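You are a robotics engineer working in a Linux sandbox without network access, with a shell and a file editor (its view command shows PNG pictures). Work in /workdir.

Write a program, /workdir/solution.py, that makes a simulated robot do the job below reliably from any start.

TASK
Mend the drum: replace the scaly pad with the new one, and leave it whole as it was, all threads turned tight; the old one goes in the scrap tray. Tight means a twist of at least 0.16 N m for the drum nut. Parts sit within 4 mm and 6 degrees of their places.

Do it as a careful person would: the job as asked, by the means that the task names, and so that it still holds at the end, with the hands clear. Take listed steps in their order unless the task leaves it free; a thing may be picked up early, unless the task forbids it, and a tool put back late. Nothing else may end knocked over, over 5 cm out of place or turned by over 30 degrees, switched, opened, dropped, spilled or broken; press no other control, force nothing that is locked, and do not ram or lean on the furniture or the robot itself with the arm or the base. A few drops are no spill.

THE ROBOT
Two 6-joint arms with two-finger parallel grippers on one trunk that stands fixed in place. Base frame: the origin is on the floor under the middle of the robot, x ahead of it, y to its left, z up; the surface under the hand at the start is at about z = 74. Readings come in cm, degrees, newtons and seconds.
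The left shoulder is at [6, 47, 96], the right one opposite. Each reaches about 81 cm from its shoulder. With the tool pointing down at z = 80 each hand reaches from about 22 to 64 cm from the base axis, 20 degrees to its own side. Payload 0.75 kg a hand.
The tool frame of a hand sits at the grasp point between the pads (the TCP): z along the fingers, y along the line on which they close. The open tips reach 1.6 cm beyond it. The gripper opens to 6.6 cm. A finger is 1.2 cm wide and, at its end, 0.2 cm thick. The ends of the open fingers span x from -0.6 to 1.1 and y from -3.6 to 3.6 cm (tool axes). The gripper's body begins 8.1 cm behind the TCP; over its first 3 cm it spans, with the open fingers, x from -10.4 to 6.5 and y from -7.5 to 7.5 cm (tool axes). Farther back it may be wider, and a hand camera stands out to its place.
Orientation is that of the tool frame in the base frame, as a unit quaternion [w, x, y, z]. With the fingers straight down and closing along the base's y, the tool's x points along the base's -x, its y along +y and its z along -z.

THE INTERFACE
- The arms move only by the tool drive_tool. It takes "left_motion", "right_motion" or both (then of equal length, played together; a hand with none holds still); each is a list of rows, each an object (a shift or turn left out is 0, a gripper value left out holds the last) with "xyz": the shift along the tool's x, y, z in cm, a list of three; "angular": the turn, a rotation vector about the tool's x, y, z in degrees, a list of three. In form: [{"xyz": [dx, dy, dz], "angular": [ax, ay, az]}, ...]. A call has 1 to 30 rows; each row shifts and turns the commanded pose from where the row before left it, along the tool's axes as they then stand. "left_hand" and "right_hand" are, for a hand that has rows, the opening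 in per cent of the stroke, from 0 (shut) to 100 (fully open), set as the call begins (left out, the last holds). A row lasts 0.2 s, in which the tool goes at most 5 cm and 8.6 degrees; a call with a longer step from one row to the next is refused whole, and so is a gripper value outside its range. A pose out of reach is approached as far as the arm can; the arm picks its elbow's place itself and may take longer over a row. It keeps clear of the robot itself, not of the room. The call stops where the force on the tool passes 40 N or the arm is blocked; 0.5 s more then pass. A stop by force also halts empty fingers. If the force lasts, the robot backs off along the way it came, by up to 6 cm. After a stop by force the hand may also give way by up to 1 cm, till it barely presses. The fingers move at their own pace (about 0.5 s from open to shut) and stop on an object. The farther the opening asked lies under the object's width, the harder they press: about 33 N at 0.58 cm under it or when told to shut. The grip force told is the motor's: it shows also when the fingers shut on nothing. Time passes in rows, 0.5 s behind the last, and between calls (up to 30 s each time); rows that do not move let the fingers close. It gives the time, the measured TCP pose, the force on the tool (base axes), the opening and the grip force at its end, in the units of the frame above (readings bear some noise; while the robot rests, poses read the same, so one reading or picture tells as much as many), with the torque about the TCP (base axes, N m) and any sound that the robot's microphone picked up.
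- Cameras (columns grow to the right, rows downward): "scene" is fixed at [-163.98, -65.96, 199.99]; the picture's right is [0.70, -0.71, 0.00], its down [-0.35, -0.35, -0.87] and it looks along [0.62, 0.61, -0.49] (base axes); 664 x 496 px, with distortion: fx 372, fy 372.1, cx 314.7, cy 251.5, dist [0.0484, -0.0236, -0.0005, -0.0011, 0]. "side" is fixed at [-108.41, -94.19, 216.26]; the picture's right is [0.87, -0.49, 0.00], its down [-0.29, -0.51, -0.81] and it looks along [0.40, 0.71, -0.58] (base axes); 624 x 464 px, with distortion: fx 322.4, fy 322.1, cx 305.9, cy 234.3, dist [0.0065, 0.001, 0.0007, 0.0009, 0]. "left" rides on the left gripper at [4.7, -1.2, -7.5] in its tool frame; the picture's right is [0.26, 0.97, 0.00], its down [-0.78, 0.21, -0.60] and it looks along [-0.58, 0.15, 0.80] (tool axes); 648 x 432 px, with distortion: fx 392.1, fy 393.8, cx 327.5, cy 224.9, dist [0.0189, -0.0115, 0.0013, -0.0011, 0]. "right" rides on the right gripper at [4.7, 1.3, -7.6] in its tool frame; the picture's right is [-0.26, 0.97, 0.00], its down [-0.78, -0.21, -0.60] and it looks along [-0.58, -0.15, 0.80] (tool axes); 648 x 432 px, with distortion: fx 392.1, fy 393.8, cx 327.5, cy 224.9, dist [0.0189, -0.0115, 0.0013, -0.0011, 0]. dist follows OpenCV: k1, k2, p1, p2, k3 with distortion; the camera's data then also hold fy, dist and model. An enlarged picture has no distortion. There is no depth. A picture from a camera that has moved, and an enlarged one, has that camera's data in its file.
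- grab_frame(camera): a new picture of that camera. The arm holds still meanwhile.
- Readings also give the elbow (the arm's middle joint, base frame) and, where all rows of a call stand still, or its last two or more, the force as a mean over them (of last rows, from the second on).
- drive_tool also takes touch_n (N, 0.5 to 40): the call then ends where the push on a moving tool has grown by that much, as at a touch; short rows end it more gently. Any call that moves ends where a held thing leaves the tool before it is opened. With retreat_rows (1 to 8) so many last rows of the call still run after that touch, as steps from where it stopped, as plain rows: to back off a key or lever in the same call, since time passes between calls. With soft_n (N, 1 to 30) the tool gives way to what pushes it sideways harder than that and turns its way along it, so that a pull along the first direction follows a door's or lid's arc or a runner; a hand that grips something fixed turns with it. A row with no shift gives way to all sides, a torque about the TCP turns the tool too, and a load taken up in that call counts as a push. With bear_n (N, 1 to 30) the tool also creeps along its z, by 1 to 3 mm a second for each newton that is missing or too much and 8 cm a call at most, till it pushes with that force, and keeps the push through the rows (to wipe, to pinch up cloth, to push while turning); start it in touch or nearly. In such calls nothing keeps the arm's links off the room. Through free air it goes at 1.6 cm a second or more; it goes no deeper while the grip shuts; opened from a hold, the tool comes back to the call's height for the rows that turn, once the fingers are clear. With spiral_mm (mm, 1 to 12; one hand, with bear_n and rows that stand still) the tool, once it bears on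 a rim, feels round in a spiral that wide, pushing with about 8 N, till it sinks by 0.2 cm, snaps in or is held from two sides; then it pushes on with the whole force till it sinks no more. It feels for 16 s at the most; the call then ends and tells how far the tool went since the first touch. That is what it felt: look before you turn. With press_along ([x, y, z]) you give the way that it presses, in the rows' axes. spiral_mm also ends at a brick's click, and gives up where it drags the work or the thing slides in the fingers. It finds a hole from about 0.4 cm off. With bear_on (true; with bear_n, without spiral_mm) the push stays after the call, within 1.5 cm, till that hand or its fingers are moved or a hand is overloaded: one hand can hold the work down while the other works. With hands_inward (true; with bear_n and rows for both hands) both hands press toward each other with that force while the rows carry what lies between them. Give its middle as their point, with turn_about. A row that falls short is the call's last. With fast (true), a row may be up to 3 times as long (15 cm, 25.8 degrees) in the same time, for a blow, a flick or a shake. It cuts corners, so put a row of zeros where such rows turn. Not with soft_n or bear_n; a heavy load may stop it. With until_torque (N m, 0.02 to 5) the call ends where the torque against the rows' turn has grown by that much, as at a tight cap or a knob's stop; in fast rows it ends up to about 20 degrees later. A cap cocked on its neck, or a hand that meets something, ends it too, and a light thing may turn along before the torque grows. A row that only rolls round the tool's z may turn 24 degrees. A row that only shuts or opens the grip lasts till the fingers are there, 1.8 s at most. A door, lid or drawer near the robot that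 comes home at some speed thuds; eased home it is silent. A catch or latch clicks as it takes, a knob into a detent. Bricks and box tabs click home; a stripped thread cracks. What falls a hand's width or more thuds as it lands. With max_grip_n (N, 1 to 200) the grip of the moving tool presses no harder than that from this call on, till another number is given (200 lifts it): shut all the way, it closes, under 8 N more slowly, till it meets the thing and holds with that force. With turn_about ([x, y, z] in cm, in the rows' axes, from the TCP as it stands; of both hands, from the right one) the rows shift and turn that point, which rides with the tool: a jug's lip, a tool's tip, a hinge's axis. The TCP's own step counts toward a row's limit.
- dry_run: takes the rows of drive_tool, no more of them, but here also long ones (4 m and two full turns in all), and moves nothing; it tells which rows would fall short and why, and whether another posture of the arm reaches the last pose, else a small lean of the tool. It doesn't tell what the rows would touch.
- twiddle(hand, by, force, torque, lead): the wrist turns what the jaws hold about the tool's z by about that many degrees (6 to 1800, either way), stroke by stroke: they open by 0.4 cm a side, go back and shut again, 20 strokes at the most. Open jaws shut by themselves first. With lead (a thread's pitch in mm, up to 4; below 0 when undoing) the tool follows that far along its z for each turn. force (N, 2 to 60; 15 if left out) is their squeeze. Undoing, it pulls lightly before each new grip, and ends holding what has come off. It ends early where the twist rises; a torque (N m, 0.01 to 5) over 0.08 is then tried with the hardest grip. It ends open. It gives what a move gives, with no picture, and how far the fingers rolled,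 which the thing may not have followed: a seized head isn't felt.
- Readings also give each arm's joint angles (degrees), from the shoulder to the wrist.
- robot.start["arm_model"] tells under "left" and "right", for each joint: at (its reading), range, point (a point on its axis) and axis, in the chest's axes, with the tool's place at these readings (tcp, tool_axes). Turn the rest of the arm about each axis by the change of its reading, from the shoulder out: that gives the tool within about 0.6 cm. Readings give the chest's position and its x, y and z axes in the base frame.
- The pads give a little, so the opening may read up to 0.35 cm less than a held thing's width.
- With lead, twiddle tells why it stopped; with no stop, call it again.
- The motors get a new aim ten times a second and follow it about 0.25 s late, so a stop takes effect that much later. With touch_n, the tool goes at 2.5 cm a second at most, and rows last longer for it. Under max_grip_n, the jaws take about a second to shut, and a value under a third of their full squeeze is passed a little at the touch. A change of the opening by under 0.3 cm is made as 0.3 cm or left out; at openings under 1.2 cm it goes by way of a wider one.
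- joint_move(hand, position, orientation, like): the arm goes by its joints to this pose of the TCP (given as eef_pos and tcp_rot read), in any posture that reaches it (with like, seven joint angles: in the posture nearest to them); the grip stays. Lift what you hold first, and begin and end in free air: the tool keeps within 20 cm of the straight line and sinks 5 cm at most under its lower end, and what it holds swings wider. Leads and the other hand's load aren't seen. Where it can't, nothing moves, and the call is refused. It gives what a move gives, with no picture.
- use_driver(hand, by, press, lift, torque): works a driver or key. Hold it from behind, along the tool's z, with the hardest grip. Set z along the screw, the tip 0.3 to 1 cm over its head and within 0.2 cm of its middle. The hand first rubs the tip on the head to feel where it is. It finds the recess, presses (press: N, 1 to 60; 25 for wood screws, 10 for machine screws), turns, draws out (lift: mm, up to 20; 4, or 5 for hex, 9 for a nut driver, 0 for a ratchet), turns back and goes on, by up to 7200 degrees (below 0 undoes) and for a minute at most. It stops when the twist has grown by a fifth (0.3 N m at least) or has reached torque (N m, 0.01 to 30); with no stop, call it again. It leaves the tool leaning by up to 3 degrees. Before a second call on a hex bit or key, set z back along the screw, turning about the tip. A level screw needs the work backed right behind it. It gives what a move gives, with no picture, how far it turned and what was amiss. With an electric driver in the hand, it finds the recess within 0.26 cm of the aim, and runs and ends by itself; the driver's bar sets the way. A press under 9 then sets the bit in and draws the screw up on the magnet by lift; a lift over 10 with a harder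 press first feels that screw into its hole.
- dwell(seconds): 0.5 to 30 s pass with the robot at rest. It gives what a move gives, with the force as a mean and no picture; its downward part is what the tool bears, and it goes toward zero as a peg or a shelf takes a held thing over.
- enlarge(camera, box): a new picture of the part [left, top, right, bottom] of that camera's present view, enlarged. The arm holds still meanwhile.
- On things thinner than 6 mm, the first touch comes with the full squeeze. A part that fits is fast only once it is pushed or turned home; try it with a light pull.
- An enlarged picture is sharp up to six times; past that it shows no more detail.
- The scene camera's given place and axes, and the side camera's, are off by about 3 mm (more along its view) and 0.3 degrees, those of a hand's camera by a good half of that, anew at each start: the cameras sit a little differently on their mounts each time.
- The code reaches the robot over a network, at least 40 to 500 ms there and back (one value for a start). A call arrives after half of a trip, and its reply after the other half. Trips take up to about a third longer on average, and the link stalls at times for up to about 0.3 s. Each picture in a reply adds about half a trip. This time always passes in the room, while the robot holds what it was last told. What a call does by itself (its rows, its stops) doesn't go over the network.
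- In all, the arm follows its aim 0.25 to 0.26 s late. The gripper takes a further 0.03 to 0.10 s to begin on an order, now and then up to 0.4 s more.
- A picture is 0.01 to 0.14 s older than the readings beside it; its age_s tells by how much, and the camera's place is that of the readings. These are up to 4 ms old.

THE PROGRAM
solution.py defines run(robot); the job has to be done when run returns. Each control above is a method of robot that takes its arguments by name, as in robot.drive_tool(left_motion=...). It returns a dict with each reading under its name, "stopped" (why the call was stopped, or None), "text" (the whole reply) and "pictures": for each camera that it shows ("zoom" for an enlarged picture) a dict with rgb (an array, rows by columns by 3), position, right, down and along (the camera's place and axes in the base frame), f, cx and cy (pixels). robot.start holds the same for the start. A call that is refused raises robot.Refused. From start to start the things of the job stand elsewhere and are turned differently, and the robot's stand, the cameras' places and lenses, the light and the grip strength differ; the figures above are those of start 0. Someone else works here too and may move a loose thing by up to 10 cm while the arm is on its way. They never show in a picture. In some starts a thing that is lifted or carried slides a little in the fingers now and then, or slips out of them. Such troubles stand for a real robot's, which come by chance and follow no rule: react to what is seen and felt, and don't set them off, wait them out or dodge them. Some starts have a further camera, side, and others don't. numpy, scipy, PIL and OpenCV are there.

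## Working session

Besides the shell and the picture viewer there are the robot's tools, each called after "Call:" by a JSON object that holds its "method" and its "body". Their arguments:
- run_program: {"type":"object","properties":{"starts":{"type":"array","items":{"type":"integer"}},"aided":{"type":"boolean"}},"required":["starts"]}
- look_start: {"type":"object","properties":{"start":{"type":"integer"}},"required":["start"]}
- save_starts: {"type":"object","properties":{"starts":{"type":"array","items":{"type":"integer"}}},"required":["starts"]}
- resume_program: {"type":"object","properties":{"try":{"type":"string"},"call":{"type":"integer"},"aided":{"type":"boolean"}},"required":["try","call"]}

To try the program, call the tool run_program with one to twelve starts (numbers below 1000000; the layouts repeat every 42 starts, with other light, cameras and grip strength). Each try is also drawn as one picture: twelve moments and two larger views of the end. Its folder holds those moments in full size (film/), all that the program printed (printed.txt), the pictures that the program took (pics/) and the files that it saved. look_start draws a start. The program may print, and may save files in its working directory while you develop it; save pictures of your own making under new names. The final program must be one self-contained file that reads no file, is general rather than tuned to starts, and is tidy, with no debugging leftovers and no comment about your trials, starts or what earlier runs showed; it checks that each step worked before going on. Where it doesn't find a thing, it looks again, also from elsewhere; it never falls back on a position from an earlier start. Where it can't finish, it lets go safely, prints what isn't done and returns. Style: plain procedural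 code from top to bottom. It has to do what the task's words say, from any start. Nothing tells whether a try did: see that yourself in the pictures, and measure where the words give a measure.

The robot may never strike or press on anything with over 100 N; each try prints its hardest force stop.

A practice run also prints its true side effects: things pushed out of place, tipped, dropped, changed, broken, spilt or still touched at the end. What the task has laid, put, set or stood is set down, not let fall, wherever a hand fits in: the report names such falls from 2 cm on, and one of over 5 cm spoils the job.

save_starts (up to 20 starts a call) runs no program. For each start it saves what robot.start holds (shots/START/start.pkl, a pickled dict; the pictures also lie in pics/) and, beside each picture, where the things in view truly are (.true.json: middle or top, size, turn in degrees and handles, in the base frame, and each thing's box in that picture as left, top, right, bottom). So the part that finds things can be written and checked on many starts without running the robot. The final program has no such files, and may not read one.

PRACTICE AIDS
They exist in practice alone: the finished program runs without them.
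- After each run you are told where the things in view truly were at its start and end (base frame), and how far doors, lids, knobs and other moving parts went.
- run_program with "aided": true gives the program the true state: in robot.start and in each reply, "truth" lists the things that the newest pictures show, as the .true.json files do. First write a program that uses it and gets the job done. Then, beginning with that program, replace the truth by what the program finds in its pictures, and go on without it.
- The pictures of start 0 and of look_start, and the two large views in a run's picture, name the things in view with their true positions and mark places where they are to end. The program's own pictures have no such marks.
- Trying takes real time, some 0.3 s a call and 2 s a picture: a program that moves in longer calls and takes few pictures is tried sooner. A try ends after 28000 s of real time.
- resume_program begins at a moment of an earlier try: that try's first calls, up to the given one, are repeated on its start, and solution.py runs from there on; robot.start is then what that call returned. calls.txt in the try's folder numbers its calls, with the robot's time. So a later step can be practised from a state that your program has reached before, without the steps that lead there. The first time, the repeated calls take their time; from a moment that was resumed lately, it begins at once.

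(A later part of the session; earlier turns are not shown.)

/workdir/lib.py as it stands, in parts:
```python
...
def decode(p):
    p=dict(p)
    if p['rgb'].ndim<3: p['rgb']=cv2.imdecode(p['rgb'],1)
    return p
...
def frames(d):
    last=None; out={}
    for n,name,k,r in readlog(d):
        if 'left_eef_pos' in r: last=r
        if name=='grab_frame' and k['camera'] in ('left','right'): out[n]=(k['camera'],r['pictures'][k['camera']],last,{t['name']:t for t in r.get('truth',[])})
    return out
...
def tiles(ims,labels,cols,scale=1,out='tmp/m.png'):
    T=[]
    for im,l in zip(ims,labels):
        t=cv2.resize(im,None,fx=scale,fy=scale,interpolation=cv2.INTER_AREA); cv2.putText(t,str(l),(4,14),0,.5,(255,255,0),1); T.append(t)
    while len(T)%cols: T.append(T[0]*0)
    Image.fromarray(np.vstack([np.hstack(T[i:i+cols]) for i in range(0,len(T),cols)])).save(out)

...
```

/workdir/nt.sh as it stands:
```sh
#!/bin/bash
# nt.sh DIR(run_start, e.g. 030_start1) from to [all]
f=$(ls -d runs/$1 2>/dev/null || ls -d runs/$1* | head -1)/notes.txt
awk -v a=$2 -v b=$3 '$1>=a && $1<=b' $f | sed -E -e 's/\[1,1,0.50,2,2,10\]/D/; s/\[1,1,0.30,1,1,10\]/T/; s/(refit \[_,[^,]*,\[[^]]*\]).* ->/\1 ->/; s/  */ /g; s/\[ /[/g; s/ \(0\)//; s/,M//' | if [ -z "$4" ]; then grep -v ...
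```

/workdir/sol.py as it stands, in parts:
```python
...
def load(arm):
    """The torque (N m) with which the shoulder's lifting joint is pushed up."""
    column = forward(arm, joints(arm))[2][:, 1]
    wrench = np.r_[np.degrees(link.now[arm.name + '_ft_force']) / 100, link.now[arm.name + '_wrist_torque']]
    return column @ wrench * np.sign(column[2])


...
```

```bash
cd /workdir; ./nt.sh 046_start47 261 356 all | grep -v "refit"; ./nt.sh 046_start45 625 650 all
```

```text
 261 464.6 travel [right,[49.46 -53.74 81.17],1.00] -> True (1) miss [0.15 -0.03 -0.27] [0. 0.4 0.3]
 261 464.6 let_go -> None (5) 
 261 464.6 set_down -> None (16) 
 261 464.6 park -> None (36) 
 261 464.6 > scrap_pad [right]
 261 464.6 > see_pad [right,scaly pad]
 262 467.4 travel [right,[49.6 -53.78 102. ],3.00] -> True (1) miss [-0.26 0.04 0.07] [0. -0.4 -0.2]
 263 471.8 travel [right,[28.48 -9.02 113.72],3.00] -> True (1) miss [-0.55 0.19 -0.89] [-1.4 -0.5 0.7]
 264 471.8 locate_pad [_,scaly pad] -> <[36.54 -0.94 77.41] t[-0.1 -0. ] seen 1.00 sup 0.87> scaly pad [36.4, -1.0, 83.4] t0
 264 471.8 see_pad -> None (3) 
 264 471.8 > find_tray [right]
 265 475.2 travel [right,[26.71 -29.8 108.62],3.00] -> True (1) miss [-0.08 -0.16 0.29] [0.8 -0.1 -0. ]
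 266 475.2 find_tray -> None (2) 
 266 475.2 > pinch_pad [right,scaly pad,True,10]
 267 478.9 travel [right,[40.39 -4.37 102. ],3.00] -> True (1) miss [0.03 -0.22 -0.78] [-1.2 0.7 -0. ]
 268 480.5 travel [right,[40.39 -4.37 92.69],3.00] -> True (1) miss [0.09 0.14 0.02] [0.2 -0.1 0.2]
 268 480.5 settle [right,[40.39 -4.37 92.29],0.20,0.50,3] -> True miss [0.09 0.14 0.42] [0.2 -0.1 0.2]
 269 482.1 travel [right,[40.39 -4.37 89.99],1.00] -> True (1) miss [0.02 0.02 0.02] [-0.1 -0.1 -0.4]
 270 483.7 settle [right,[40.39 -4.37 89.69],0.10,0.15,6] -> True (1) miss [-0.02 0.06 0.07] [-0.1 0.1 -0.5]
 271 486.8 grip [right,0,10] -> 1.86 (1) 9.40
 271 486.8 pinch_pad -> True (5) 
 271 486.8 > raise_pad [right]
 271 486.8 > slide [right,[40.31 -4.32 100.27]]
 272 488.5 travel [right,[40.31 -4.32 90.97],0.70] -> True (1) miss [-0.02 -0. -0.28] [-0.2 0. 0.2]
 272 488.5 settle [right,[40.31 -4.32 90.97],0.15,0.50,2] -> True miss [-0.02 -0. -0.28] [-0.2 0. 0.2]
 273 488.5 !! ['stopped in row 3 (right hand): the held thing left the tool; the commanded pose is now the measured one']
 273 490.9 x travel Trouble('the scaly pad slipped out of the fingers')
 273 490.9 x slide Trouble('the scaly pad slipped out of the fingers')
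 273 490.9 x raise_pad Trouble('the scaly pad slipped out of the fingers')
 273 490.9 x scrap_pad Trouble('the scaly pad slipped out of the fingers')
 273 490.9 > free_hand [right]
 274 492.9 travel [right,[40.37 -4.13 102. ],2.00] -> True (1) miss [-0.07 0.01 -0.26] [-0. 0.3 0.1]
 274 492.9 free_hand -> None (1) 
 274 492.9 > scrap_pad [right]
 274 492.9 > see_pad [right,scaly pad]
 275 495.2 travel [right,[27.71 -9.78 113.84],3.00] -> True (1) miss [0.02 0.03 -0.01] [0.2 -0.5 0.2]
 276 495.2 locate_pad [_,scaly pad] -> None scaly pad [36.4, -1.0, 83.4] t0
 277 500.4 travel [right,[35.81 -14.56 113.15],3.00] -> True (1) miss [0.09 -0.21 0.01] [-0.2 0.2 -0.5]
 278 500.4 locate_pad [_,scaly pad] -> None scaly pad [36.4, -1.0, 83.4] t0
 279 506.8 travel [right,[21.6 -2.61 112.4 ],3.00] -> True (1) miss [-0.38 0.14 -0.07] [-0.1 -0.6 0.8]
 280 506.8 locate_pad [_,scaly pad] -> <[36.49 -0.81 77.43] t[-0. -0.1] seen 1.00 sup 0.91> scaly pad [36.4, -1.0, 83.4] t0
 281 511.9 travel [right,[28.29 -8.91 113.69],3.00] -> True (1) miss [0.17 -0.12 0.12] [0.2 0.4 -1. ]
 282 511.9 locate_pad [_,scaly pad] -> <[36.67 -0.93 77.45] t[-0.1 -0.1] seen 1.00 sup 0.85> scaly pad [36.4, -1.0, 83.4] t0
 282 511.9 see_pad -> None (8) 
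 282 511.9 > find_tray [right]
 283 515.5 travel [right,[26.71 -29.8 108.62],3.00] -> True (1) miss [0.08 -0.24 0.12] [0.6 -0.2 0.5]
 284 515.5 find_tray -> None (2) 
 284 515.5 > pinch_pad [right,scaly pad,True,10]
 285 519.1 travel [right,[40.52 -4.36 102. ],3.00] -> True (1) miss [-0.02 -0.04 -0.7 ] [-1. 0.9 -0. ]
 286 521.7 travel [right,[40.52 -4.36 92.73],3.00] -> True (1) miss [0.03 -0.05 -0.15] [-0.3 -0.5 0.4]
 286 521.7 settle [right,[40.52 -4.36 92.33],0.20,0.50,3] -> True miss [0.03 -0.05 0.25] [-0.3 -0.5 0.4]
 287 523.2 travel [right,[40.52 -4.36 90.03],1.00] -> True (1) miss [-0.05 0.17 0.22] [0.4 0.2 -0.2]
 288 524.9 settle [right,[40.52 -4.36 89.73],0.10,0.15,6] -> True (1) miss [-0.03 -0.07 -0.08] [-0.6 0.4 -0.2]
 289 527.5 grip [right,0,10] -> 1.86 (1) 8.00
 289 527.5 pinch_pad -> True (5) 
 289 527.5 > raise_pad [right]
 289 527.5 > slide [right,[40.47 -4.4 100.12]]
 290 529.8 travel [right,[40.47 -4.4 90.94],0.70] -> True (1) miss [-0.05 0.06 -0.07] [0.1 0.1 0.1]
 290 529.8 settle [right,[40.47 -4.4 90.94],0.15,0.50,2] -> True miss [-0.05 0.06 -0.07] [0.1 0.1 0.1]
 291 531.1 travel [right,[40.47 -4.4 92.25],0.70] -> True (1) miss [-0.02 0.04 -0.04] [0. 0.1 0. ]
 291 531.1 settle [right,[40.47 -4.4 92.25],0.15,0.50,2] -> True miss [-0.02 0.04 -0.04] [0. 0.1 0. ]
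 292 531.1 !! ['stopped in row 1 (right hand): the held thing left the tool; the commanded pose is now the measured one']
 292 532.4 x travel Trouble('the scaly pad slipped out of the fingers')
 292 532.4 x slide Trouble('the scaly pad slipped out of the fingers')
 292 532.4 x raise_pad Trouble('the scaly pad slipped out of the fingers')
 292 532.4 x scrap_pad Trouble('the scaly pad slipped out of the fingers')
 292 532.4 > free_hand [right]
 293 534.3 travel [right,[40.71 -4.38 102. ],2.00] -> True (1) miss [-0.01 -0.06 -0.2 ] [-0.1 0.1 -0.1]
 293 534.3 free_hand -> None (1) 
 293 534.3 > scrap_pad [right]
 293 534.3 > see_pad [right,scaly pad]
 294 536.8 travel [right,[28.06 -9.94 113.84],3.00] -> True (1) miss [-0.1 0.03 0.04] [0.3 -0.4 0.3]
 295 536.8 locate_pad [_,scaly pad] -> <[36.65 -0.85 77.49] t[-0.1 -0.3] seen 1.00 sup 0.91> scaly pad [36.4, -1.1, 83.4] t0
 296 541.0 travel [right,[28.43 -8.93 113.75],3.00] -> True (1) miss [-0.02 0.07 0.01] [-0.1 -0. 0. ]
 297 541.0 locate_pad [_,scaly pad] -> <[36.54 -1.04 77.36] t[0. -0.] seen 1.00 sup 0.87> scaly pad [36.4, -1.1, 83.4] t0
 297 541.0 see_pad -> None (4) 
 297 541.0 > find_tray [right]
 298 544.4 travel [right,[26.71 -29.8 108.62],3.00] -> True (1) miss [-0.06 -0.16 0.23] [0.6 -0.2 -0.2]
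 299 544.4 find_tray -> None (2) 
 299 544.4 > pinch_pad [right,scaly pad,True,10]
 300 548.1 travel [right,[40.39 -4.47 102. ],3.00] -> True (1) miss [-0.11 -0.08 -0.82] [-1.2 1.1 -0.2]
 301 549.9 travel [right,[40.39 -4.47 92.65],3.00] -> True (1) miss [0.04 0.25 0.01] [0.4 -0.2 0.4]
 302 551.4 settle [right,[40.39 -4.47 92.25],0.20,0.50,3] -> True (1) miss [-0.03 -0.06 -0.01] [-0.1 -0.1 -0. ]
 303 553.0 travel [right,[40.39 -4.47 89.95],1.00] -> True (1) miss [0.06 0.03 0.21] [0.2 -0.2 -0.1]
 304 554.3 settle [right,[40.39 -4.47 89.65],0.10,0.15,6] -> True (1) miss [-0.04 -0.04 -0.07] [-0.1 0.3 -0. ]
 305 557.4 grip [right,0,10] -> 1.87 (1) 9.70
 305 557.4 pinch_pad -> True (6) 
 305 557.4 > raise_pad [right]
 305 557.4 > slide [right,[40.36 -4.5 100.16]]
 306 559.3 travel [right,[40.36 -4.5 90.88],0.70] -> True (1) miss [-0.04 -0.04 -0.18] [-0.2 0.2 0. ]
 306 559.3 settle [right,[40.36 -4.5 90.88],0.15,0.50,2] -> True miss [-0.04 -0.04 -0.18] [-0.2 0.2 0. ]
 307 560.9 travel [right,[40.36 -4.5 92.21],0.70] -> True (1) miss [0.01 -0.03 -0.05] [0. 0. -0.]
 307 560.9 settle [right,[40.36 -4.5 92.21],0.15,0.50,2] -> True miss [0.01 -0.03 -0.05] [0. 0. -0.]
 308 562.2 travel [right,[40.36 -4.5 93.53],0.70] -> True (1) miss [0.01 0.02 -0.03] [0. -0. -0.3]
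 308 562.2 settle [right,[40.36 -4.5 93.53],0.15,0.50,2] -> True miss [0.01 0.02 -0.03] [0. -0. -0.3]
 309 563.6 travel [right,[40.36 -4.5 94.86],0.70] -> True (1) miss [-0.04 0.07 -0. ] [-0. -0.1 0.3]
 309 563.6 settle [right,[40.36 -4.5 94.86],0.15,0.50,2] -> True miss [-0.04 0.07 -0. ] [-0. -0.1 0.3]
 310 564.9 travel [right,[40.36 -4.5 96.18],0.70] -> True (1) miss [0.09 0.01 0.21] [-0.1 -0.2 -0. ]
 310 564.9 settle [right,[40.36 -4.5 96.18],0.15,0.50,2] -> True miss [0.09 0.01 0.21] [-0.1 -0.2 -0. ]
 311 564.9 !! ['stopped in row 1 (right hand): the held thing left the tool; the commanded pose is now the measured one']
 311 566.1 x travel Trouble('the scaly pad slipped out of the fingers')
 311 566.1 x slide Trouble('the scaly pad slipped out of the fingers')
 311 566.1 x raise_pad Trouble('the scaly pad slipped out of the fingers')
 311 566.1 x scrap_pad Trouble('the scaly pad slipped out of the fingers')
 311 566.1 > free_hand [right]
 312 567.7 travel [right,[40.7 -4.62 102. ],2.00] -> True (1) miss [-0. -0.09 -0.25] [-0.1 0. 0. ]
 312 567.7 free_hand -> None (1) 
 312 567.7 > scrap_pad [right]
 312 567.7 > see_pad [right,scaly pad]
 313 570.4 travel [right,[28.03 -10.09 113.84],3.00] -> True (1) miss [-0.09 0.13 0.17] [-0.1 -0.1 -0.1]
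 314 570.4 locate_pad [_,scaly pad] -> <[36.57 -0.98 77.45] t[0. -0.] seen 1.00 sup 0.90> scaly pad [36.4, -1.0, 83.4] t0
 315 575.3 travel [right,[28.35 -9.05 113.7 ],3.00] -> True (1) miss [0. 0.06 -0.02] [0.1 -0.2 0.2]
 316 575.3 locate_pad [_,scaly pad] -> <[36.59 -0.94 77.4 ] t[-0.1 -0. ] seen 1.00 sup 0.89> scaly pad [36.4, -1.0, 83.4] t0
 316 575.3 see_pad -> None (4) 
 316 575.3 > find_tray [right]
 317 578.9 travel [right,[26.71 -29.8 108.62],3.00] -> True (1) miss [-0.07 -0.25 0.13] [0.7 -0.2 -0.2]
 318 578.9 find_tray -> None (2) 
 318 578.9 > pinch_pad [right,scaly pad,True,10]
 319 582.5 travel [right,[40.44 -4.37 102. ],3.00] -> True (1) miss [-0.17 -0.08 -0.7 ] [-0.8 0.8 -0. ]
 320 584.5 travel [right,[40.44 -4.37 92.69],3.00] -> True (1) miss [0.11 0.13 -0.19] [-0.4 -0.3 0.4]
 320 584.5 settle [right,[40.44 -4.37 92.29],0.20,0.50,3] -> True miss [0.11 0.13 0.21] [-0.4 -0.3 0.4]
 321 586.1 travel [right,[40.44 -4.37 89.99],1.00] -> True (1) miss [-0.03 0.09 0.2 ] [0.4 0.3 -0.5]
 322 587.7 settle [right,[40.44 -4.37 89.69],0.10,0.15,6] -> True (1) miss [0.07 -0.07 0.01] [-0.2 0.4 -0.3]
 323 590.8 grip [right,0,10] -> 1.82 (1) 10.00
 323 590.8 pinch_pad -> True (5) 
 323 590.8 > raise_pad [right]
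 323 590.8 > slide [right,[40.47 -4.4 100.2 ]]
 324 592.6 travel [right,[40.47 -4.4 91.01],0.70] -> True (1) miss [-0.06 0.01 -0.32] [-0.5 -0.1 0.1]
 324 592.6 settle [right,[40.47 -4.4 91.01],0.15,0.50,2] -> True miss [-0.06 0.01 -0.32] [-0.5 -0.1 0.1]
 325 594.2 travel [right,[40.47 -4.4 92.32],0.70] -> True (1) miss [-0.01 -0.14 -0.06] [0.1 0. -0.2]
 325 594.2 settle [right,[40.47 -4.4 92.32],0.15,0.50,2] -> True miss [-0.01 -0.14 -0.06] [0.1 0. -0.2]
 326 595.6 travel [right,[40.47 -4.4 93.63],0.70] -> True (1) miss [-0.02 0.01 0.01] [-0.2 -0.3 0.2]
 326 595.6 settle [right,[40.47 -4.4 93.63],0.15,0.50,2] -> True miss [-0.02 0.01 0.01] [-0.2 -0.3 0.2]
 327 597.0 travel [right,[40.47 -4.4 94.95],0.70] -> True (1) miss [0. 0.04 0.02] [0.3 0.5 -0.1]
 327 597.0 settle [right,[40.47 -4.4 94.95],0.15,0.50,2] -> True miss [0. 0.04 0.02] [0.3 0.5 -0.1]
 328 598.4 travel [right,[40.47 -4.4 96.26],0.70] -> True (1) miss [0.03 -0.01 0.01] [0. 0.1 -0.1]
 328 598.4 settle [right,[40.47 -4.4 96.26],0.15,0.50,2] -> True miss [0.03 -0.01 0.01] [0. 0.1 -0.1]
 329 599.8 travel [right,[40.47 -4.4 97.57],0.70] -> True (1) miss [-0.03 -0.03 -0.02] [-0.1 -0. 0. ]
 329 599.8 settle [right,[40.47 -4.4 97.57],0.15,0.50,2] -> True miss [-0.03 -0.03 -0.02] [-0.1 -0. 0. ]
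 330 601.1 travel [right,[40.47 -4.4 98.89],0.70] -> True (1) miss [-0.04 -0. 0. ] [-0.1 -0. -0. ]
 330 601.1 settle [right,[40.47 -4.4 98.89],0.15,0.50,2] -> True miss [-0.04 -0. 0. ] [-0.1 -0. -0. ]
 331 603.2 travel [right,[40.47 -4.4 100.2 ],0.70] -> True (1) miss [0.19 -0.13 0.37] [0.3 -0.5 0. ]
 332 605.4 settle [right,[40.47 -4.4 100.2 ],0.15,0.50,2] -> True (1) miss [0.06 0.02 0.09] [0.3 0.1 -0. ]
 332 605.4 slide -> True (9) 
 333 608.4 travel [right,[40.47 -4.4 112.39],1.50] -> True (1) miss [-0.08 0.01 -0.11] [-0. -0.1 -0.4]
 334 609.6 travel [right,[40.47 -4.4 112.39],1.50] -> True (1) miss [0.01 0.09 0.19] [0.2 -0.1 0.4]
 334 609.6 raise_pad -> None (11) 
 334 609.6 > stand_pad [right]
 335 613.4 travel [right,[40.38 -30.79 112.39],2.00] -> True (1) miss [-0.21 -0.35 0.11] [0.6 0.1 -0.3]
 336 616.6 travel [right,[40.38 -30.79 92.39],2.00] -> True (1) miss [-0.02 0.22 -0.23] [0.2 0.5 0.5]
 337 618.8 settle [right,[40.38 -30.79 89.09],0.30,0.40,4] -> True (1) miss [-0.08 0.04 0.4 ] [-0.3 0.5 0. ]
 347 633.0 dive [right,2.50] -> False (10) [40.04 -30.97 87.83] load 2.6
 349 635.7 ease [right] -> None (2) [40.03 -30.93 87.82] load 0.4
 350 637.5 grip [right,3.30] -> 3.31 (1) 0.10
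 351 639.9 travel [right,[39.77 -31.41 93.14],1.00] -> True (1) miss [0.03 0.12 -0.04] [-0.1 -0.2 0.5]
 352 641.4 travel [right,[39.08 -32.34 99.6 ],3.00] -> True (1) miss [0.06 0.04 0.01] [-0.1 -0.3 0.2]
 352 641.4 stand_pad -> None (18) 
 352 641.4 > see_pad [right,scaly pad]
 353 642.7 travel [right,[39.14 -32.29 102. ],3.00] -> True (1) miss [0.02 -0.04 0.01] [-0. -0. -0.1]
 354 644.8 travel [right,[26.2 -31. 112.42],3.00] -> True (1) miss [0.16 0.08 -0.23] [-0.4 0.1 -0.2]
 355 644.8 locate_pad [_,scaly pad] -> <[36.13 -27.2 75.63] t[-0.2 -0.2] seen 1.00 sup 0.94> scaly pad [35.7, -27.4, 81.6] t0
 355 644.8 see_pad -> None (3) 
 355 644.8 scrap_pad -> None (43) 
 356 647.5 travel [right,[36.07 -36.06 110. ],3.00] -> True (1) miss [-0.15 -0. 0.01] [0.2 0.9 0. ]
 356 647.5 > fit_pad [left]
 356 647.5 > see_pad [left,new pad]
 625 881.1 roll [left,15,0.12,15] -> True (1) j5 -0 twist 0.08 load 1.2 [42.01 4.49 93.98]
 626 882.2 roll [left,15,0.12,15] -> True (1) j5 15 twist 0.11 load 0.9 [42.02 4.47 93.97]
 627 883.3 roll [left,15,0.12,15] -> True (1) j5 30 twist 0.11 load 0.3 [42. 4.49 93.98]
 628 884.5 roll [left,15,0.12,15] -> True (1) j5 45 twist 0.05 load -0.5 [41.98 4.47 93.96]
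 629 885.8 roll [left,15,0.12,15] -> True (1) j5 60 twist 0.06 load 0.1 [41.97 4.47 93.93]
 630 886.9 roll [left,15,0.12,15] -> True (1) j5 75 twist 0.07 load -0.1 [41.96 4.47 93.91]
 631 888.0 roll [left,15,0.12,15] -> True (1) j5 90 twist 0.06 load 0.0 [41.96 4.49 93.92]
 632 889.0 roll [left,15,0.12,15] -> True (1) j5 105 twist 0.04 load 0.4 [41.95 4.49 93.91]
 633 890.1 roll [left,14.97,0.12,15] -> True (1) j5 120 twist 0.05 load 3.5 [41.95 4.51 93.88]
 634 891.6 grip [left,4.38] -> 4.38 (1) 0.00
 635 894.7 roll [left,-270.13] -> True (1) j5 -149 twist 0.00 load -0.3 [41.82 4.55 93.43]
 637 897.5 settle [left,[41.97 4.47 94.08],0.12,0.20,6] -> True (2) miss [-0.1 0.05 -0.15] [0.2 0.7 -0. ]
 638 899.0 grip [left,0] -> 2.70 (1) 32.90
 639 900.1 roll [left,15,0.12,15] -> True (1) j5 -134 twist 0.06 load -0.2 [41.98 4.5 93.91]
 640 901.3 roll [left,15,0.12,15] -> True (1) j5 -119 twist 0.07 load 0.6 [41.99 4.49 93.88]
 641 902.6 roll [left,15,0.12,15] -> True (1) j5 -104 twist 0.07 load 0.7 [41.97 4.5 93.88]
 642 903.8 roll [left,15,0.12,15] -> True (1) j5 -89 twist 0.14 load -0.3 [41.98 4.5 93.87]
 643 904.9 roll [left,15,0.12,15] -> True (1) j5 -74 twist 0.38 load 3.8 [42.01 4.49 93.86]
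 643 904.9 > turn_tight [left,0.08]
 644 905.8 roll [left,3.50,0.12] -> True (1) j5 -71 twist 0.36 load -0.4 [41.99 4.5 93.87]
 644 905.8 turn_tight -> True (1) 
 645 907.7 grip [left,4.38] -> 4.38 (1) 0.10
 646 909.0 roll [left,70.83] -> True (1) j5 0 twist 0.02 load 0.1 [41.95 4.52 93.79]
 647 910.5 travel [left,[41.97 4.47 98.6 ],1.50] -> True (1) miss [-0.22 0.18 -0.07] [0.6 0.2 -0.7]
 647 910.5 > nut_rise [left]
 648 911.4 travel [left,[41.76 4.65 100.47],3.00] -> True (1) miss [0. -0.02 0.03] [-0.4 -0.3 -0. ]
 649 912.5 travel [left,[38.74 7.41 100.47],3.00] -> True (1) miss [0.07 0.05 0.24] [0.2 0.1 -0.3]
 650 912.5 locate [_,end wheel,[41.97 4.47 88.6 ],2,D,_] -> <[42.02 4.4 88.66] t[0.2 0.1] seen 0.82 sup 0.96> end wheel [41.5, 4.0, 90.0] t0
 650 912.5 nut_rise -> -0.03 (3) 
 650 912.5 tighten -> None (138) 
 650 912.5 > mount [left,axle bush]
 650 912.5 > pick_up [left,axle bush]
```

```bash
cd /workdir; cat lib.py | head -40; cat > tmp/nutend.py <<'E'
import sys, glob, pickle, numpy as np
def recs(d):
    f=open(d+'/log.pkl','rb')
    while True:
        try: yield pickle.load(f)
        except EOFError: return
for run in sys.argv[1:]:
  for d in sorted(glob.glob('runs/%s_start*'%run)):
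    seq=[]; T={}
    for n,name,k,r in recs(d):
        for t in r.get('truth') or []: T[t['name']]=t
        if 'turn_tight' in r['where'] or ('tighten' in r['where'] and 'roll' in r['where']):
            seq.append((n,'T' if 'turn_tight' in r['where'] else '',T['drum nut'].get('turn'), T['drum nut']['centre'][2]))
    print(d, seq[-4:])
print(T['drum nut'])
E
python3 tmp/nutend.py 046 042 | cut -c1-300
```

```text
import sys, pickle, json
from dev import readlog, sheet, plot, Image
import glob
for f in sorted(glob.glob('/workdir/src/[a-y]_*.py')): exec(compile(open(f).read(), f, 'exec'))
np.set_printoptions(precision=2, suppress=True, linewidth=200)
def decode(p):
    p=dict(p)
    if p['rgb'].ndim<3: p['rgb']=cv2.imdecode(p['rgb'],1)
    return p
def boot(start):
    link.now=start; A={}
    for h in ('left','right'):
        A[h]=new_arm(h,start); A[h].ok=calibrate_camera(A[h],decode(start['pictures'][h]))
    return A
def frames(d):
    last=None; out={}
    for n,name,k,r in readlog(d):
        if 'left_eef_pos' in r: last=r
        if name=='grab_frame' and k['camera'] in ('left','right'): out[n]=(k['camera'],r['pictures'][k['camera']],last,{t['name']:t for t in r.get('truth',[])})
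    return out
def vw(A,fr):
    link.now=fr[2]; return view_of(A[fr[0]],decode(fr[1]))
def overlay(view,items,s=1):
    im=np.clip((view.image/16)**2,0,255); im=255*(im/255)**.75
    im[view.covered>0]=im[view.covered>0]*.7+[25,0,25]; im=cv2.resize(im.astype(np.uint8),None,fx=s,fy=s,interpolation=cv2.INTER_CUBIC)
    for shape,f in items:
        if f is None: continue
        P,T=outline(shape,np.linalg.solve(f.rot,view.eye-f.p),view.focal[0]); P=f.p+P@f.rot.T; T=T@f.rot.T; uv=project(view,P); d,cl,_=find_edges(view,P,T,2)
        for (u,v),dd,c in zip(uv,d,cl):
            if 0<=u<648 and 0<=v<432 and not view.covered[int(v),int(u)]: cv2.circle(im,(int((u+.5)*s),int((v+.5)*s)),1,(0,255,0) if abs(dd)<1 and c>2.5 else (255,0,0),-1)
    return im
def tiles(ims,labels,cols,scale=1,out='tmp/m.png'):
    T=[]
    for im,l in zip(ims,labels):
        t=cv2.resize(im,None,fx=scale,fy=scale,interpolation=cv2.INTER_AREA); cv2.putText(t,str(l),(4,14),0,.5,(255,255,0),1); T.append(t)
    while len(T)%cols: T.append(T[0]*0)
    Image.fromarray(np.vstack([np.hstack(T[i:i+cols]) for i in range(0,len(T),cols)])).save(out)

def bundle(items,build,x0,sig,names,iters=3,play=(3,3,5)):
    """items: (view,key,fitresult); build(x,key)->shape. Linearised bundle with free poses."""
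runs/046_start26 [(636, 'T', None, 93.2), (637, 'T', None, 93.2), (638, 'T', None, 93.2), (640, '', None, 93.1)]
runs/046_start33 [(720, 'T', None, 93.2), (721, 'T', None, 93.2), (722, 'T', None, 93.2), (724, '', None, 93.1)]
runs/046_start35 [(600, 'T', None, 93.2), (601, 'T', None, 93.2), (602, 'T', None, 93.2), (604, '', None, 93.1)]
runs/046_start39 [(636, '', None, 93.2), (637, 'T', None, 93.2), (638, 'T', None, 93.2), (640, '', None, 93.1)]
runs/046_start43 [(612, '', None, 93.2), (613, 'T', None, 93.1), (614, 'T', None, 93.1), (616, '', None, 93.1)]
runs/046_start44 [(614, '', None, 93.2), (615, 'T', None, 93.2), (616, 'T', None, 93.2), (618, '', None, 93.1)]
runs/046_start45 [(642, '', None, 93.2), (643, '', None, 93.1), (644, 'T', None, 93.1), (646, '', None, 93.1)]
runs/046_start46 [(610, 'T', None, 93.2), (611, 'T', None, 93.2), (612, 'T', None, 93.2), (614, '', None, 93.1)]
runs/046_start47 [(723, 'T', None, 93.3), (724, 'T', None, 93.3), (725, 'T', None, 93.3), (727, '', None, 93.1)]
runs/046_start48 [(633, '', None, 93.4), (634, '', None, 93.4), (635, 'T', None, 93.4), (637, '', None, 93.1)]
runs/046_start49 [(883, '', None, 93.2), (884, '', None, 93.2), (885, 'T', None, 93.2), (887, '', None, 93.1)]
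runs/046_start50 [(625, 'T', None, 93.1), (626, 'T', None, 93.1), (627, 'T', None, 93.1), (629, '', None, 93.1)]
runs/042_start142 [(661, '', None, 93.3), (662, 'T', None, 93.3), (663, 'T', None, 93.3), (665, '', None, 93.1)]
runs/042_start143 [(649, '', None, 93.2), (650, '', None, 93.2), (651, 'T', None, 93.2), (653, '', None, 93.1)]
runs/042_start144 [(655, 'T', None, 93.2), (656, 'T', None, 93.2), (657, 'T', None, 93.2), (659, '', None, 93.1)]
runs/042_start145 [(662, '', None, 93.2), (663, '', None, 93.1), (664, 'T', None, 93.1), (666, '', None, 93.1)]
runs/042_start146 [(598, '', None, 93.1), (599, 'T', None, 93.1), (600, 'T', None, 93.1), (602, '', None, 93.1)]
runs/042_start33 [(646, 'T', None, 93.3), (647, 'T', None, 93.3), (648, 'T', None, 93.3), (650, '', None, 93.1)]
runs/042_start34 [(604, '', None, 93.3), (605, 'T', None, 93.3), (606, 'T', None, 93.3), (608, '', None, 93.1)]
runs/042_start35 []
runs/042_start36 [(635, '', None, 93.2), (636, '', None, 93.2), (637, 'T', None, 93.2), (639, '', None, 93.1)]
runs/042_start37 [(638, 'T', None, 93.2), (639, 'T', None, 93.2), (640, 'T', None, 93.2), (642, '', None, 93.1)]
runs/042_start38 [(607, 'T', None, 93.2), (608, 'T', None, 93.1), (609, 'T', None, 93.1), (611, '', None, 93.1)]
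runs/042_start39 [(715, '', None, 93.2), (716, 'T', None, 93.1), (717, 'T', None, 93.1), (719, '', None, 93.1)]
{'name': 'drum nut', 'centre': [36.5, 4.0, 93.1], 'size': [3.0, 3.0, 1.4], 'yaw': 12.0, 'tilt': 0, 'foot_top_z': [92.4, 93.8]}
```

```bash
cd /workdir; cat > tmp/nutend.py <<'E'
import sys, glob, pickle, numpy as np
from scipy.spatial.transform import Rotation
def recs(d):
    f=open(d+'/log.pkl','rb')
    while True:
        try: yield pickle.load(f)
        except EOFError: return
for run in sys.argv[1:]:
  for d in sorted(glob.glob('runs/%s_start*'%run)):
    seq=[]; T={}
    for n,name,k,r in recs(d):
        for t in r.get('truth') or []: T[t['name']]=t
        if 'run_down' in r['where'] or ('tighten' in r['where'] and name=='drive_tool'):
            h='left' if 'left_motion' in k else 'right'
            if r[h+'_opening']<3: seq.append('%s%s:%.2f'%('T' if 'turn_tight' in r['where'] else '',int(T['drum nut']['yaw']), r[h+'_wrist_torque'][2]))
    print(d[5:], ' '.join(seq[-7:]), '| end', T['drum nut']['yaw'], 'cage', T['drum cage']['yaw'], 'wheel', T['end wheel']['yaw'])
E
python3 tmp/nutend.py 046 042 036 | cut -c1-300
```

```text
046_start26 85:0.08 70:0.08 55:0.08 41:0.22 T37:0.26 T34:0.28 T30:0.30 | end 31.0 cage -92.0 wheel -82.0
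046_start33 61:0.12 47:0.14 T43:0.18 T40:0.22 T36:0.27 T33:0.32 T30:0.36 | end 31.0 cage -92.0 wheel -92.0
046_start35 61:0.09 46:0.08 31:0.24 T28:0.24 T25:0.27 T21:0.32 T18:0.35 | end 18.0 cage -93.0 wheel -86.0
046_start39 60:0.07 45:0.08 31:0.12 31:-0.01 18:-0.04 T16:0.36 T12:0.34 | end 13.0 cage -93.0 wheel -85.0
046_start43 80:0.08 65:0.05 50:0.14 50:0.04 36:-0.08 T34:0.36 T30:0.36 | end 31.0 cage -93.0 wheel -95.0
046_start44 78:0.07 63:0.06 48:0.06 33:0.07 18:0.25 T14:0.29 T11:0.30 | end 12.0 cage -92.0 wheel -90.0
046_start45 32:0.05 17:0.06 2:0.07 -13:0.07 -28:0.14 -43:0.38 T-46:0.36 | end -46.0 cage -93.0 wheel -90.0
046_start46 60:0.10 45:0.04 30:0.17 T27:0.24 T23:0.26 T20:0.32 T17:0.32 | end 17.0 cage -93.0 wheel -83.0
046_start47 170:0.07 155:0.07 141:0.17 T138:0.22 T134:0.25 T131:0.29 T128:0.31 | end 129.0 cage -92.0 wheel -92.0
046_start48 94:0.11 79:0.10 64:0.13 49:0.09 34:0.12 19:0.29 T16:0.34 | end 18.0 cage -91.0 wheel -91.0
046_start49 79:0.05 79:-0.02 65:0.06 50:0.12 35:0.15 20:0.30 T17:0.33 | end 18.0 cage -92.0 wheel -86.0
046_start50 32:0.02 18:0.14 T15:0.19 T11:0.23 T8:0.28 T5:0.30 T1:0.34 | end 1.0 cage -93.0 wheel -90.0
042_start142 68:0.07 53:0.11 38:0.10 23:0.07 9:0.29 T6:0.31 T2:0.34 | end 4.0 cage -91.0 wheel -92.0
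042_start143 62:0.07 46:0.09 46:-0.05 32:0.06 17:0.10 2:0.26 T-1:0.34 | end 0.0 cage -92.0 wheel -91.0
042_start144 79:0.12 64:0.08 50:0.15 T46:0.21 T43:0.23 T39:0.29 T36:0.35 | end 37.0 cage -92.0 wheel -89.0
042_start145 64:0.07 49:0.07 34:0.06 34:0.02 19:0.10 5:0.28 T1:0.33 | end 2.0 cage -92.0 wheel -76.0
042_start146 75:0.12 60:0.09 46:0.13 46:0.00 32:0.06 T30:0.35 T26:0.39 | end 26.0 cage -93.0 wheel -91.0
042_start33 91:0.09 76:0.05 61:0.10 46:0.19 T43:0.26 T39:0.30 T36:0.31 | end 37.0 cage -92.0 wheel -93.0
042_start34 82:0.08 67:0.06 52:0.10 37:0.09 22:0.26 T19:0.28 T15:0.28 | end 17.0 cage -91.0 wheel -90.0
042_start35  | end 112.0 cage -89.0 wheel -13.0
042_start36 -114:0.10 -129:0.08 -144:0.08 -159:0.07 -174:0.10 171:0.30 T168:0.35 | end 169.0 cage -92.0 wheel -96.0
042_start37 21:0.05 6:0.08 -10:0.11 -24:0.21 T-28:0.26 T-31:0.30 T-35:0.32 | end -34.0 cage -92.0 wheel -89.0
042_start38 48:0.07 33:0.07 18:0.22 T14:0.19 T11:0.26 T8:0.28 T4:0.31 | end 5.0 cage -92.0 wheel -91.0
042_start39 61:0.08 46:0.04 31:0.11 31:-0.03 17:-0.11 T15:0.34 T11:0.37 | end 12.0 cage -93.0 wheel -88.0
036_start11 -127:0.07 -142:0.10 -157:0.10 -172:0.09 173:0.22 T169:0.30 T165:0.33 | end 166.0 cage -92.0 wheel -95.0
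036_start21 79:0.05 63:0.10 48:0.05 33:0.11 19:0.29 T15:0.31 T11:0.35 | end 11.0 cage -92.0 wheel -87.0
036_start23 -96:-0.19 -96:0.01 -96:-0.15 -96:-0.02 -96:-0.03 T-97:0.53 T-97:0.23 | end -96.0 cage -92.0 wheel -79.0
036_start24 19:0.07 4:0.04 -11:0.06 -25:0.18 T-29:0.25 T-32:0.26 T-36:0.32 | end -34.0 cage -91.0 wheel -82.0
036_start25 99:0.09 84:0.04 69:0.08 53:0.10 37:0.29 T33:0.29 T30:0.38 | end 30.0 cage -92.0 wheel -95.0
036_start26 -98:0.07 -113:0.06 -128:0.10 -143:0.22 T-147:0.27 T-150:0.31 T-153:0.35 | end -153.0 cage -92.0 wheel -90.0
036_start27 61:0.10 46:0.09 32:0.22 T28:0.24 T24:0.28 T20:0.29 T17:0.36 | end 18.0 cage -92.0 wheel -77.0
036_start28 18:0.04 3:0.06 -12:0.16 T-16:0.19 T-20:0.24 T-24:0.24 T-27:0.31 | end -27.0 cage -93.0 wheel -93.0
036_start29 75:0.08 60:0.06 45:0.11 31:0.23 T27:0.26 T24:0.29 T20:0.33 | end 22.0 cage -92.0 wheel -89.0
036_start30 -55:0.11 -70:0.08 -85:0.07 -100:0.05 -115:0.14 -130:0.38 T-133:0.36 | end -132.0 cage -92.0 wheel -84.0
036_start31 69:0.07 54:0.09 39:0.08 24:0.24 T21:0.30 T17:0.33 T13:0.37 | end 13.0 cage -93.0 wheel -80.0
036_start32 25:0.08 10:0.06 -6:0.06 -20:0.22 T-24:0.29 T-28:0.32 T-32:0.38 | end -30.0 cage -91.0 wheel -92.0
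```

```bash
cd /workdir; n=$(grep -n "tighten  ->" runs/036_start23/notes.txt | head -1 | cut -d: -f1); sed -n "$((n-40)),$((n))p" runs/036_start23/notes.txt | cut -c1-190;  python3 - <<'E'
import pickle
f=open('runs/036_start23/log.pkl','rb'); out=[]; T={}
while True:
    try: n,name,k,r=pickle.load(f)
    except EOFError: break
    for t in r.get('truth') or []: T[t['name']]=t
    if 'tighten' in r['where'] and name=='drive_tool':
        h='left' if 'left_motion' in k else 'right'
        out.append((n,T['drum nut']['yaw'],T['drum nut']['centre'][2],r[h+'_wrist_torque'][2],r[h+'_opening'],r['stopped']))
for o in out[-30:]: print(o)
E
```

```text
 795 1002.2 > tighten [left]
 795 1002.2  > see_on_axle [left,drum nut]
 796 1003.0   travel [left,[ 41.37   3.81 100.65],M,3.00] -> True (1) miss [ 0.15  0.08 -0.39] [0.8 0.1 0.2]
 797 1003.0   locate [_,end wheel,[41.37  3.81 88.65],2.50,[1,1,0.50,2,2,10],_] -> <[41.4   3.79 88.63] t[-0.   0.1] seen 0.53 sup 0.92> (0) end wheel [41.5, 4.0, 90.0] t0
 797 1003.0  see_on_axle  -> <[41.4   3.79 88.63] t[-0.   0.1] seen 0.53 sup 0.92> (2) 
 797 1003.0  > nut_rise [left]
 798 1004.2   travel [left,[ 38.3    6.49 100.44],M,3.00] -> True (1) miss [-0.23 -0.13  0.25] [-0.3 -0.1 -0.2]
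 799 1004.2   locate [_,end wheel,[41.4   3.8  88.63],2,[1,1,0.50,2,2,10],_] -> <[41.41  3.72 88.66] t[0.2 0.2] seen 0.83 sup 0.94> (0) end wheel [41.5, 4.0, 90.0] t0
 799 1004.2  nut_rise  -> -0.02 (2) 
 800 1006.0  travel [left,[41.4  3.8 96. ],M,1.50] -> True (1) miss [ 0.16 -0.12  0.08] [-0.3 -0.2 -0.1]
 801 1006.9  travel [left,[41.4  3.8 94.4],M,1.00] -> True (1) miss [0.09 0.17 0.06] [-0.1 -0.3  0.1]
 802 1008.9  roll [left,-148.99] -> True (1) j5 -150 twist -0.04 load 0.5 [41.57  3.87 94.37]
 808 1016.3  settle [left,[41.4  3.8 94.1],M,0.12,0.20,6] -> False (6) miss [ 0.08 -0.1   0.3 ] [-0.3 -0.2 -0.2]
 809 1018.1  grip [left,0] -> 2.77 (1) 32.70
 810 1018.1   !! ['stopped in row 2 (left hand): the torque grew by the amount asked; the commanded pose is now the measured one']
 810 1019.0  roll [left,15,0.12,15] -> False (1) j5 -148 twist -0.19 load 0.6 [41.41  3.51 94.46]
 811 1020.4  grip [left,4.38] -> 4.34 (1) 0.10
 812 1021.2  roll [left,-1.50] -> True (1) j5 -150 twist -0.04 load 0.1 [41.43  3.61 94.38]
 817 1027.0  settle [left,[41.4  3.8 94.1],M,0.12,0.20,6] -> True (5) miss [ 0.05 -0.08  0.14] [ 0.  -0.4  0.3]
 818 1028.3  grip [left,0] -> 2.77 (1) 33.40
 819 1028.3   !! ['stopped in row 2 (left hand): the torque grew by the amount asked; the commanded pose is now the measured one']
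 819 1029.2  roll [left,15,0.12,15] -> False (1) j5 -148 twist -0.15 load 0.5 [41.39  3.44 94.29]
 820 1030.6  grip [left,4.38] -> 4.42 (1) 0.10
 821 1031.3  roll [left,-1.32] -> True (1) j5 -150 twist -0.06 load -1.2 [41.28  3.71 94.38]
 822 1032.6  settle [left,[41.4  3.8 94.1],M,0.12,0.20,6] -> True (1) miss [-0.02 -0.09 -0.08] [-0.2  0.2  0.5]
 823 1034.0  grip [left,0] -> 2.77 (1) 33.10
 824 1034.0   !! ['stopped in row 2 (left hand): the torque grew by the amount asked; the commanded pose is now the measured one']
 824 1034.9  roll [left,15,0.12,15] -> False (1) j5 -149 twist -0.03 load 2.0 [41.42  3.56 94.01]
 824 1034.9  > turn_tight [left,-0.15]
 825 1035.7   roll [left,4,0.12] -> True (1) j5 -146 twist 0.53 load 0.7 [41.39  3.54 94.02]
 826 1036.4   roll [left,4,0.12] -> True (1) j5 -142 twist 0.23 load 2.2 [41.34  3.46 94.03]
 826 1036.4  turn_tight  -> True (2) 
 827 1037.8  grip [left,4.38] -> 4.34 (1) 0.00
 828 1039.5  roll [left,141.49] -> True (1) j5 -0 twist 0.04 load -0.8 [41.28  3.78 93.85]
 829 1040.9  travel [left,[41.4   3.8  98.63],M,1.50] -> True (1) miss [ 0.02  0.03 -0.21] [ 0.4  0.  -0.6]
 829 1040.9  > nut_rise [left]
 830 1041.7   travel [left,[ 41.42   3.83 100.44],M,3.00] -> True (1) miss [ 0.03 -0.02  0.33] [-0.7 -0.3  0.1]
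 831 1042.6   travel [left,[ 38.3    6.49 100.44],M,3.00] -> True (1) miss [ 0.06  0.02 -0.11] [0.4 0.2 0.1]
 832 1042.6   locate [_,end wheel,[41.4   3.8  88.63],2,[1,1,0.50,2,2,10],_] -> <[41.44  3.74 88.66] t[0.1 0.2] seen 0.83 sup 0.95> (0) end wheel [41.5, 3.9, 90.0] t0
 832 1042.6  nut_rise  -> -0.02 (3) 
 832 1042.6 tighten  -> None (37) 
(802, -96.0, 93.1, -0.04, 4.4, None)
(803, -96.0, 93.1, 0.01, 4.4, None)
(804, -96.0, 93.1, -0.01, 4.4, None)
(805, -96.0, 93.1, 0.06, 4.4, None)
(806, -96.0, 93.1, -0.02, 4.4, None)
(807, -96.0, 93.1, 0.06, 4.4, None)
(808, -96.0, 93.1, 0.02, 4.4, None)
(809, -96.0, 93.2, 0.03, 2.77, None)
(810, -96.0, 93.2, -0.19, 2.74, 'stopped in row 2 (left hand): the torque grew by the amount asked; the commanded pose is now the measured one')
(811, -96.0, 93.1, -0.03, 4.34, None)
(812, -96.0, 93.1, -0.04, 4.34, None)
(813, -96.0, 93.1, -0.02, 4.34, None)
(814, -96.0, 93.1, -0.01, 4.34, None)
(815, -96.0, 93.1, 0.02, 4.34, None)
(816, -96.0, 93.1, -0.02, 4.34, None)
(817, -96.0, 93.1, 0.01, 4.34, None)
(818, -96.0, 93.1, 0.01, 2.77, None)
(819, -96.0, 93.1, -0.15, 2.74, 'stopped in row 2 (left hand): the torque grew by the amount asked; the commanded pose is now the measured one')
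(820, -96.0, 93.1, -0.03, 4.42, None)
(821, -96.0, 93.1, -0.06, 4.42, None)
(822, -96.0, 93.1, -0.04, 4.42, None)
(823, -96.0, 93.1, -0.02, 2.77, None)
(824, -96.0, 93.1, -0.03, 2.74, 'stopped in row 2 (left hand): the torque grew by the amount asked; the commanded pose is now the measured one')
(825, -97.0, 93.1, 0.53, 2.77, None)
(826, -97.0, 93.2, 0.23, 2.74, None)
(827, -96.0, 93.1, 0.03, 4.34, None)
(828, -96.0, 93.1, 0.04, 4.34, None)
(829, -96.0, 93.1, -0.03, 4.34, None)
(830, -96.0, 93.1, 0.01, 4.34, None)
(831, -96.0, 93.1, -0.01, 6.61, None)
```

```bash
cd /workdir; cat > tmp/padlift.py <<'E'
import sys, glob, pickle, numpy as np
def recs(d):
    f=open(d+'/log.pkl','rb')
    while True:
        try: yield pickle.load(f)
        except EOFError: return
for d in sys.argv[1:]:
    seq=[]; T={}
    for n,name,k,r in recs(d):
        for t in r.get('truth') or []: T[t['name']]=t
        if 'scrap_pad' in r['where'] and ('slide' in r['where'] or ('grip' in r['where'] and 'pinch_pad' in r['where'])):
            t=T['scaly pad']
            seq.append('%d: dz %.1f t%d op %.2f g %.0f fz %.0f'%(n,r['right_eef_pos'][2]-t['centre'][2],t['tilt'],r['right_opening'],r['right_grip_force'],r['right_ft_force'][2]))
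    print(d[5:], ' | '.join(seq[:26]))
E
python3 tmp/padlift.py runs/046_start47 runs/046_start48 runs/045_start33 runs/046_start33 runs/046_start43; grep -n "pinch_pad\|max_grip" old/src_042/i_pads.py | head
```

```text
046_start47 271: dz 6.0 t0 op 1.86 g 9 fz 1 | 272: dz 6.1 t0 op 1.87 g 10 fz -5 | 273: dz 9.3 t0 op 0.00 g 12 fz -3 | 289: dz 6.0 t1 op 1.86 g 8 fz 1 | 290: dz 6.1 t1 op 1.84 g 9 fz -4 | 291: dz 6.9 t0 op 1.93 g 0 fz -3 | 292: dz 9.2 t0 op 0.00 g 26 fz -3 | 305: dz 5.8 t1 op 1.87 g 10 fz 1 | 306: dz 5.9 t1 op 1.86 g 9 fz -4 | 307: dz 6.0 t0 op 1.86 g 9 fz -5 | 308: dz 5.9 t0 op 1.85 g 9 fz -5 | 309: dz 5.9 t0 op 1.85 g 9 fz -4 | 310: dz 7.4 t1 op 1.94 g 0 fz -2 | 311: dz 13.3 t0 op 0.00 g 22 fz -2 | 323: dz 6.0 t1 op 1.82 g 10 fz 1 | 324: dz 6.1 t0 op 1.82 g 9 fz -4 | 325: dz 6.0 t1 op 1.82 g 9 fz -4 | 326: dz 6.0 t1 op 1.82 g 9 fz -4 | 327: dz 6.0 t1 op 1.82 g 9 fz -4 | 328: dz 6.1 t1 op 1.82 g 8 fz -4 | 329: dz 6.0 t0 op 1.82 g 9 fz -4 | 330: dz 6.1 t0 op 1.82 g 9 fz -4 | 331: dz 6.1 t1 op 1.58 g 9 fz -3 | 332: dz 6.0 t1 op 1.38 g 10 fz -0
046_start48 282: dz 6.3 t0 op 1.89 g 8 fz 1 | 283: dz 6.3 t0 op 1.87 g 9 fz -5 | 284: dz 6.3 t0 op 1.89 g 10 fz -3 | 285: dz 6.3 t0 op 1.87 g 10 fz -4 | 286: dz 6.2 t0 op 1.87 g 10 fz -5 | 287: dz 6.2 t0 op 1.87 g 10 fz -4 | 288: dz 6.2 t0 op 1.87 g 9 fz -4 | 289: dz 6.2 t0 op 1.87 g 10 fz -4 | 290: dz 6.4 t1 op 1.69 g 8 fz -3
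045_start33 278: dz 5.9 t0 op 1.89 g 8 fz 3 | 279: dz 5.9 t0 op 1.89 g 9 fz -5 | 280: dz 5.9 t0 op 1.89 g 10 fz -5 | 281: dz 5.9 t1 op 1.89 g 10 fz -4 | 282: dz 5.9 t1 op 1.89 g 10 fz -4 | 283: dz 5.9 t0 op 1.89 g 9 fz -4 | 284: dz 6.0 t0 op 1.89 g 10 fz -4 | 285: dz 6.0 t1 op 1.89 g 9 fz -4 | 286: dz 5.9 t0 op 1.70 g 8 fz -4 | 300: dz 5.3 t23 op 1.76 g 22 fz 2 | 301: dz 5.2 t23 op 1.70 g 21 fz -4 | 302: dz 5.2 t23 op 1.35 g 22 fz -2 | 303: dz 5.1 t24 op 1.00 g 34 fz 5 | 304: dz 5.1 t22 op 1.38 g 29 fz 8 | 305: dz 5.2 t21 op 1.11 g 20 fz -3 | 306: dz 5.2 t20 op 0.84 g 23 fz -3 | 307: dz 5.2 t21 op 0.81 g 25 fz 1 | 308: dz 5.2 t21 op 0.81 g 24 fz -3 | 309: dz 5.3 t21 op 0.81 g 25 fz 1 | 330: dz 5.8 t0 op 1.76 g 9 fz 1 | 331: dz 5.9 t1 op 1.54 g 7 fz -5 | 332: dz 5.8 t1 op 1.35 g 8 fz -0 | 333: dz 5.9 t2 op 1.16 g 9 fz -4 | 334: dz 5.9 t1 op 1.08 g 12 fz -4
046_start33 282: dz 5.9 t0 op 1.89 g 8 fz 2 | 283: dz 5.8 t1 op 1.89 g 8 fz -3 | 284: dz 5.9 t1 op 1.89 g 10 fz -4 | 285: dz 5.9 t1 op 1.89 g 10 fz 1 | 286: dz 5.8 t1 op 1.89 g 10 fz -4 | 287: dz 5.8 t1 op 1.89 g 10 fz -4 | 288: dz 5.9 t0 op 1.89 g 9 fz -4 | 289: dz 5.9 t1 op 1.89 g 10 fz -4 | 290: dz 5.9 t1 op 1.89 g 9 fz -4 | 291: dz 5.9 t1 op 1.89 g 9 fz -3 | 292: dz 5.9 t1 op 1.65 g 10 fz -2 | 293: dz 6.0 t2 op 1.43 g 9 fz -0
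046_start43 276: dz 6.2 t0 op 1.89 g 9 fz 3 | 277: dz 6.2 t0 op 1.89 g 10 fz -3 | 278: dz 6.2 t0 op 1.91 g 10 fz -4 | 279: dz 6.2 t0 op 1.89 g 9 fz -4 | 280: dz 6.3 t1 op 1.89 g 9 fz -5 | 281: dz 6.2 t0 op 1.89 g 9 fz -5 | 282: dz 6.2 t1 op 1.89 g 9 fz -5 | 283: dz 6.2 t1 op 1.89 g 9 fz -4 | 284: dz 6.3 t1 op 1.80 g 9 fz -4 | 285: dz 6.3 t4 op 1.57 g 9 fz -2
44:def pinch_pad(arm, pad, axes, force):
110:        if pinch_pad(arm, OLD_PAD, axes, 10):
123:        if pinch_pad(arm, PAD, axes, 3 if standing else 10):
```

```bash
cd /workdir; for s in 39 10 36 35; do echo == $s; grep "locate_pad\|other_grip" runs/045_start$s/notes.txt | tail -5 | cut -c1-200; done; python3 - <<'E'
from lib import *
ims=[]
for s in (39,10,36,35):
    fr=frames('runs/045_start%d'%s); n=max(fr); ims.append(decode(fr[n][1])['rgb'])
tiles(ims,[39,10,36,35],2,.8)
E
```

```text
== 39
 363  573.8   > other_grip [left,new pad]
 363  573.8   x other_grip Trouble('the new pad lies where it cannot be gripped')
 367  581.2   locate_pad [_,new pad] -> <[36.3  21.36 81.25] t[ -1.2 -56. ] seen 1.00 sup 0.79> (0) new pad [36.0, 15.5, 82.5] t104
 367  581.2   > other_grip [left,new pad]
 367  581.2   x other_grip Trouble('the new pad lies where it cannot be gripped')
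== 10
 310  456.6   > other_grip [right,scaly pad]
 310  456.6   x other_grip Trouble('the scaly pad lies where it cannot be gripped')
 314  460.5   locate_pad [_,scaly pad] -> <[ 44.46 -12.88  78.71] t[ 0.1 33.5] seen 1.00 sup 0.94> (0) scaly pad [44.6, -9.5, 83.6] t36
 316  462.6   > other_grip [right,scaly pad]
 316  462.6   x other_grip Trouble('the scaly pad lies where it cannot be gripped')
== 36
 324  479.6   x other_grip Trouble('the scaly pad lies where it cannot be gripped')
 328  484.4   locate_pad [_,scaly pad] -> None (0) scaly pad [56.6, -9.2, 80.1] t90
 330  490.8   locate_pad [_,scaly pad] -> <[56.73 -3.18 80.04] t[ -0.5 -57.3] seen 1.00 sup 0.79> (0) scaly pad [56.6, -9.2, 80.1] t90
 332  498.1   > other_grip [right,scaly pad]
 332  498.1   x other_grip Trouble('the scaly pad lies where it cannot be gripped')
== 35
 302  559.0   > other_grip [right,scaly pad]
 302  559.0   x other_grip Trouble('the scaly pad lies where it cannot be gripped')
 306  565.3   locate_pad [_,scaly pad] -> <[59.14  4.87 80.18] t[ -6.1 -57. ] seen 1.00 sup 0.80> (0) scaly pad [59.1, -1.1, 80.2] t90
 308  572.7   > other_grip [right,scaly pad]
 308  572.7   x other_grip Trouble('the scaly pad lies where it cannot be gripped')
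```

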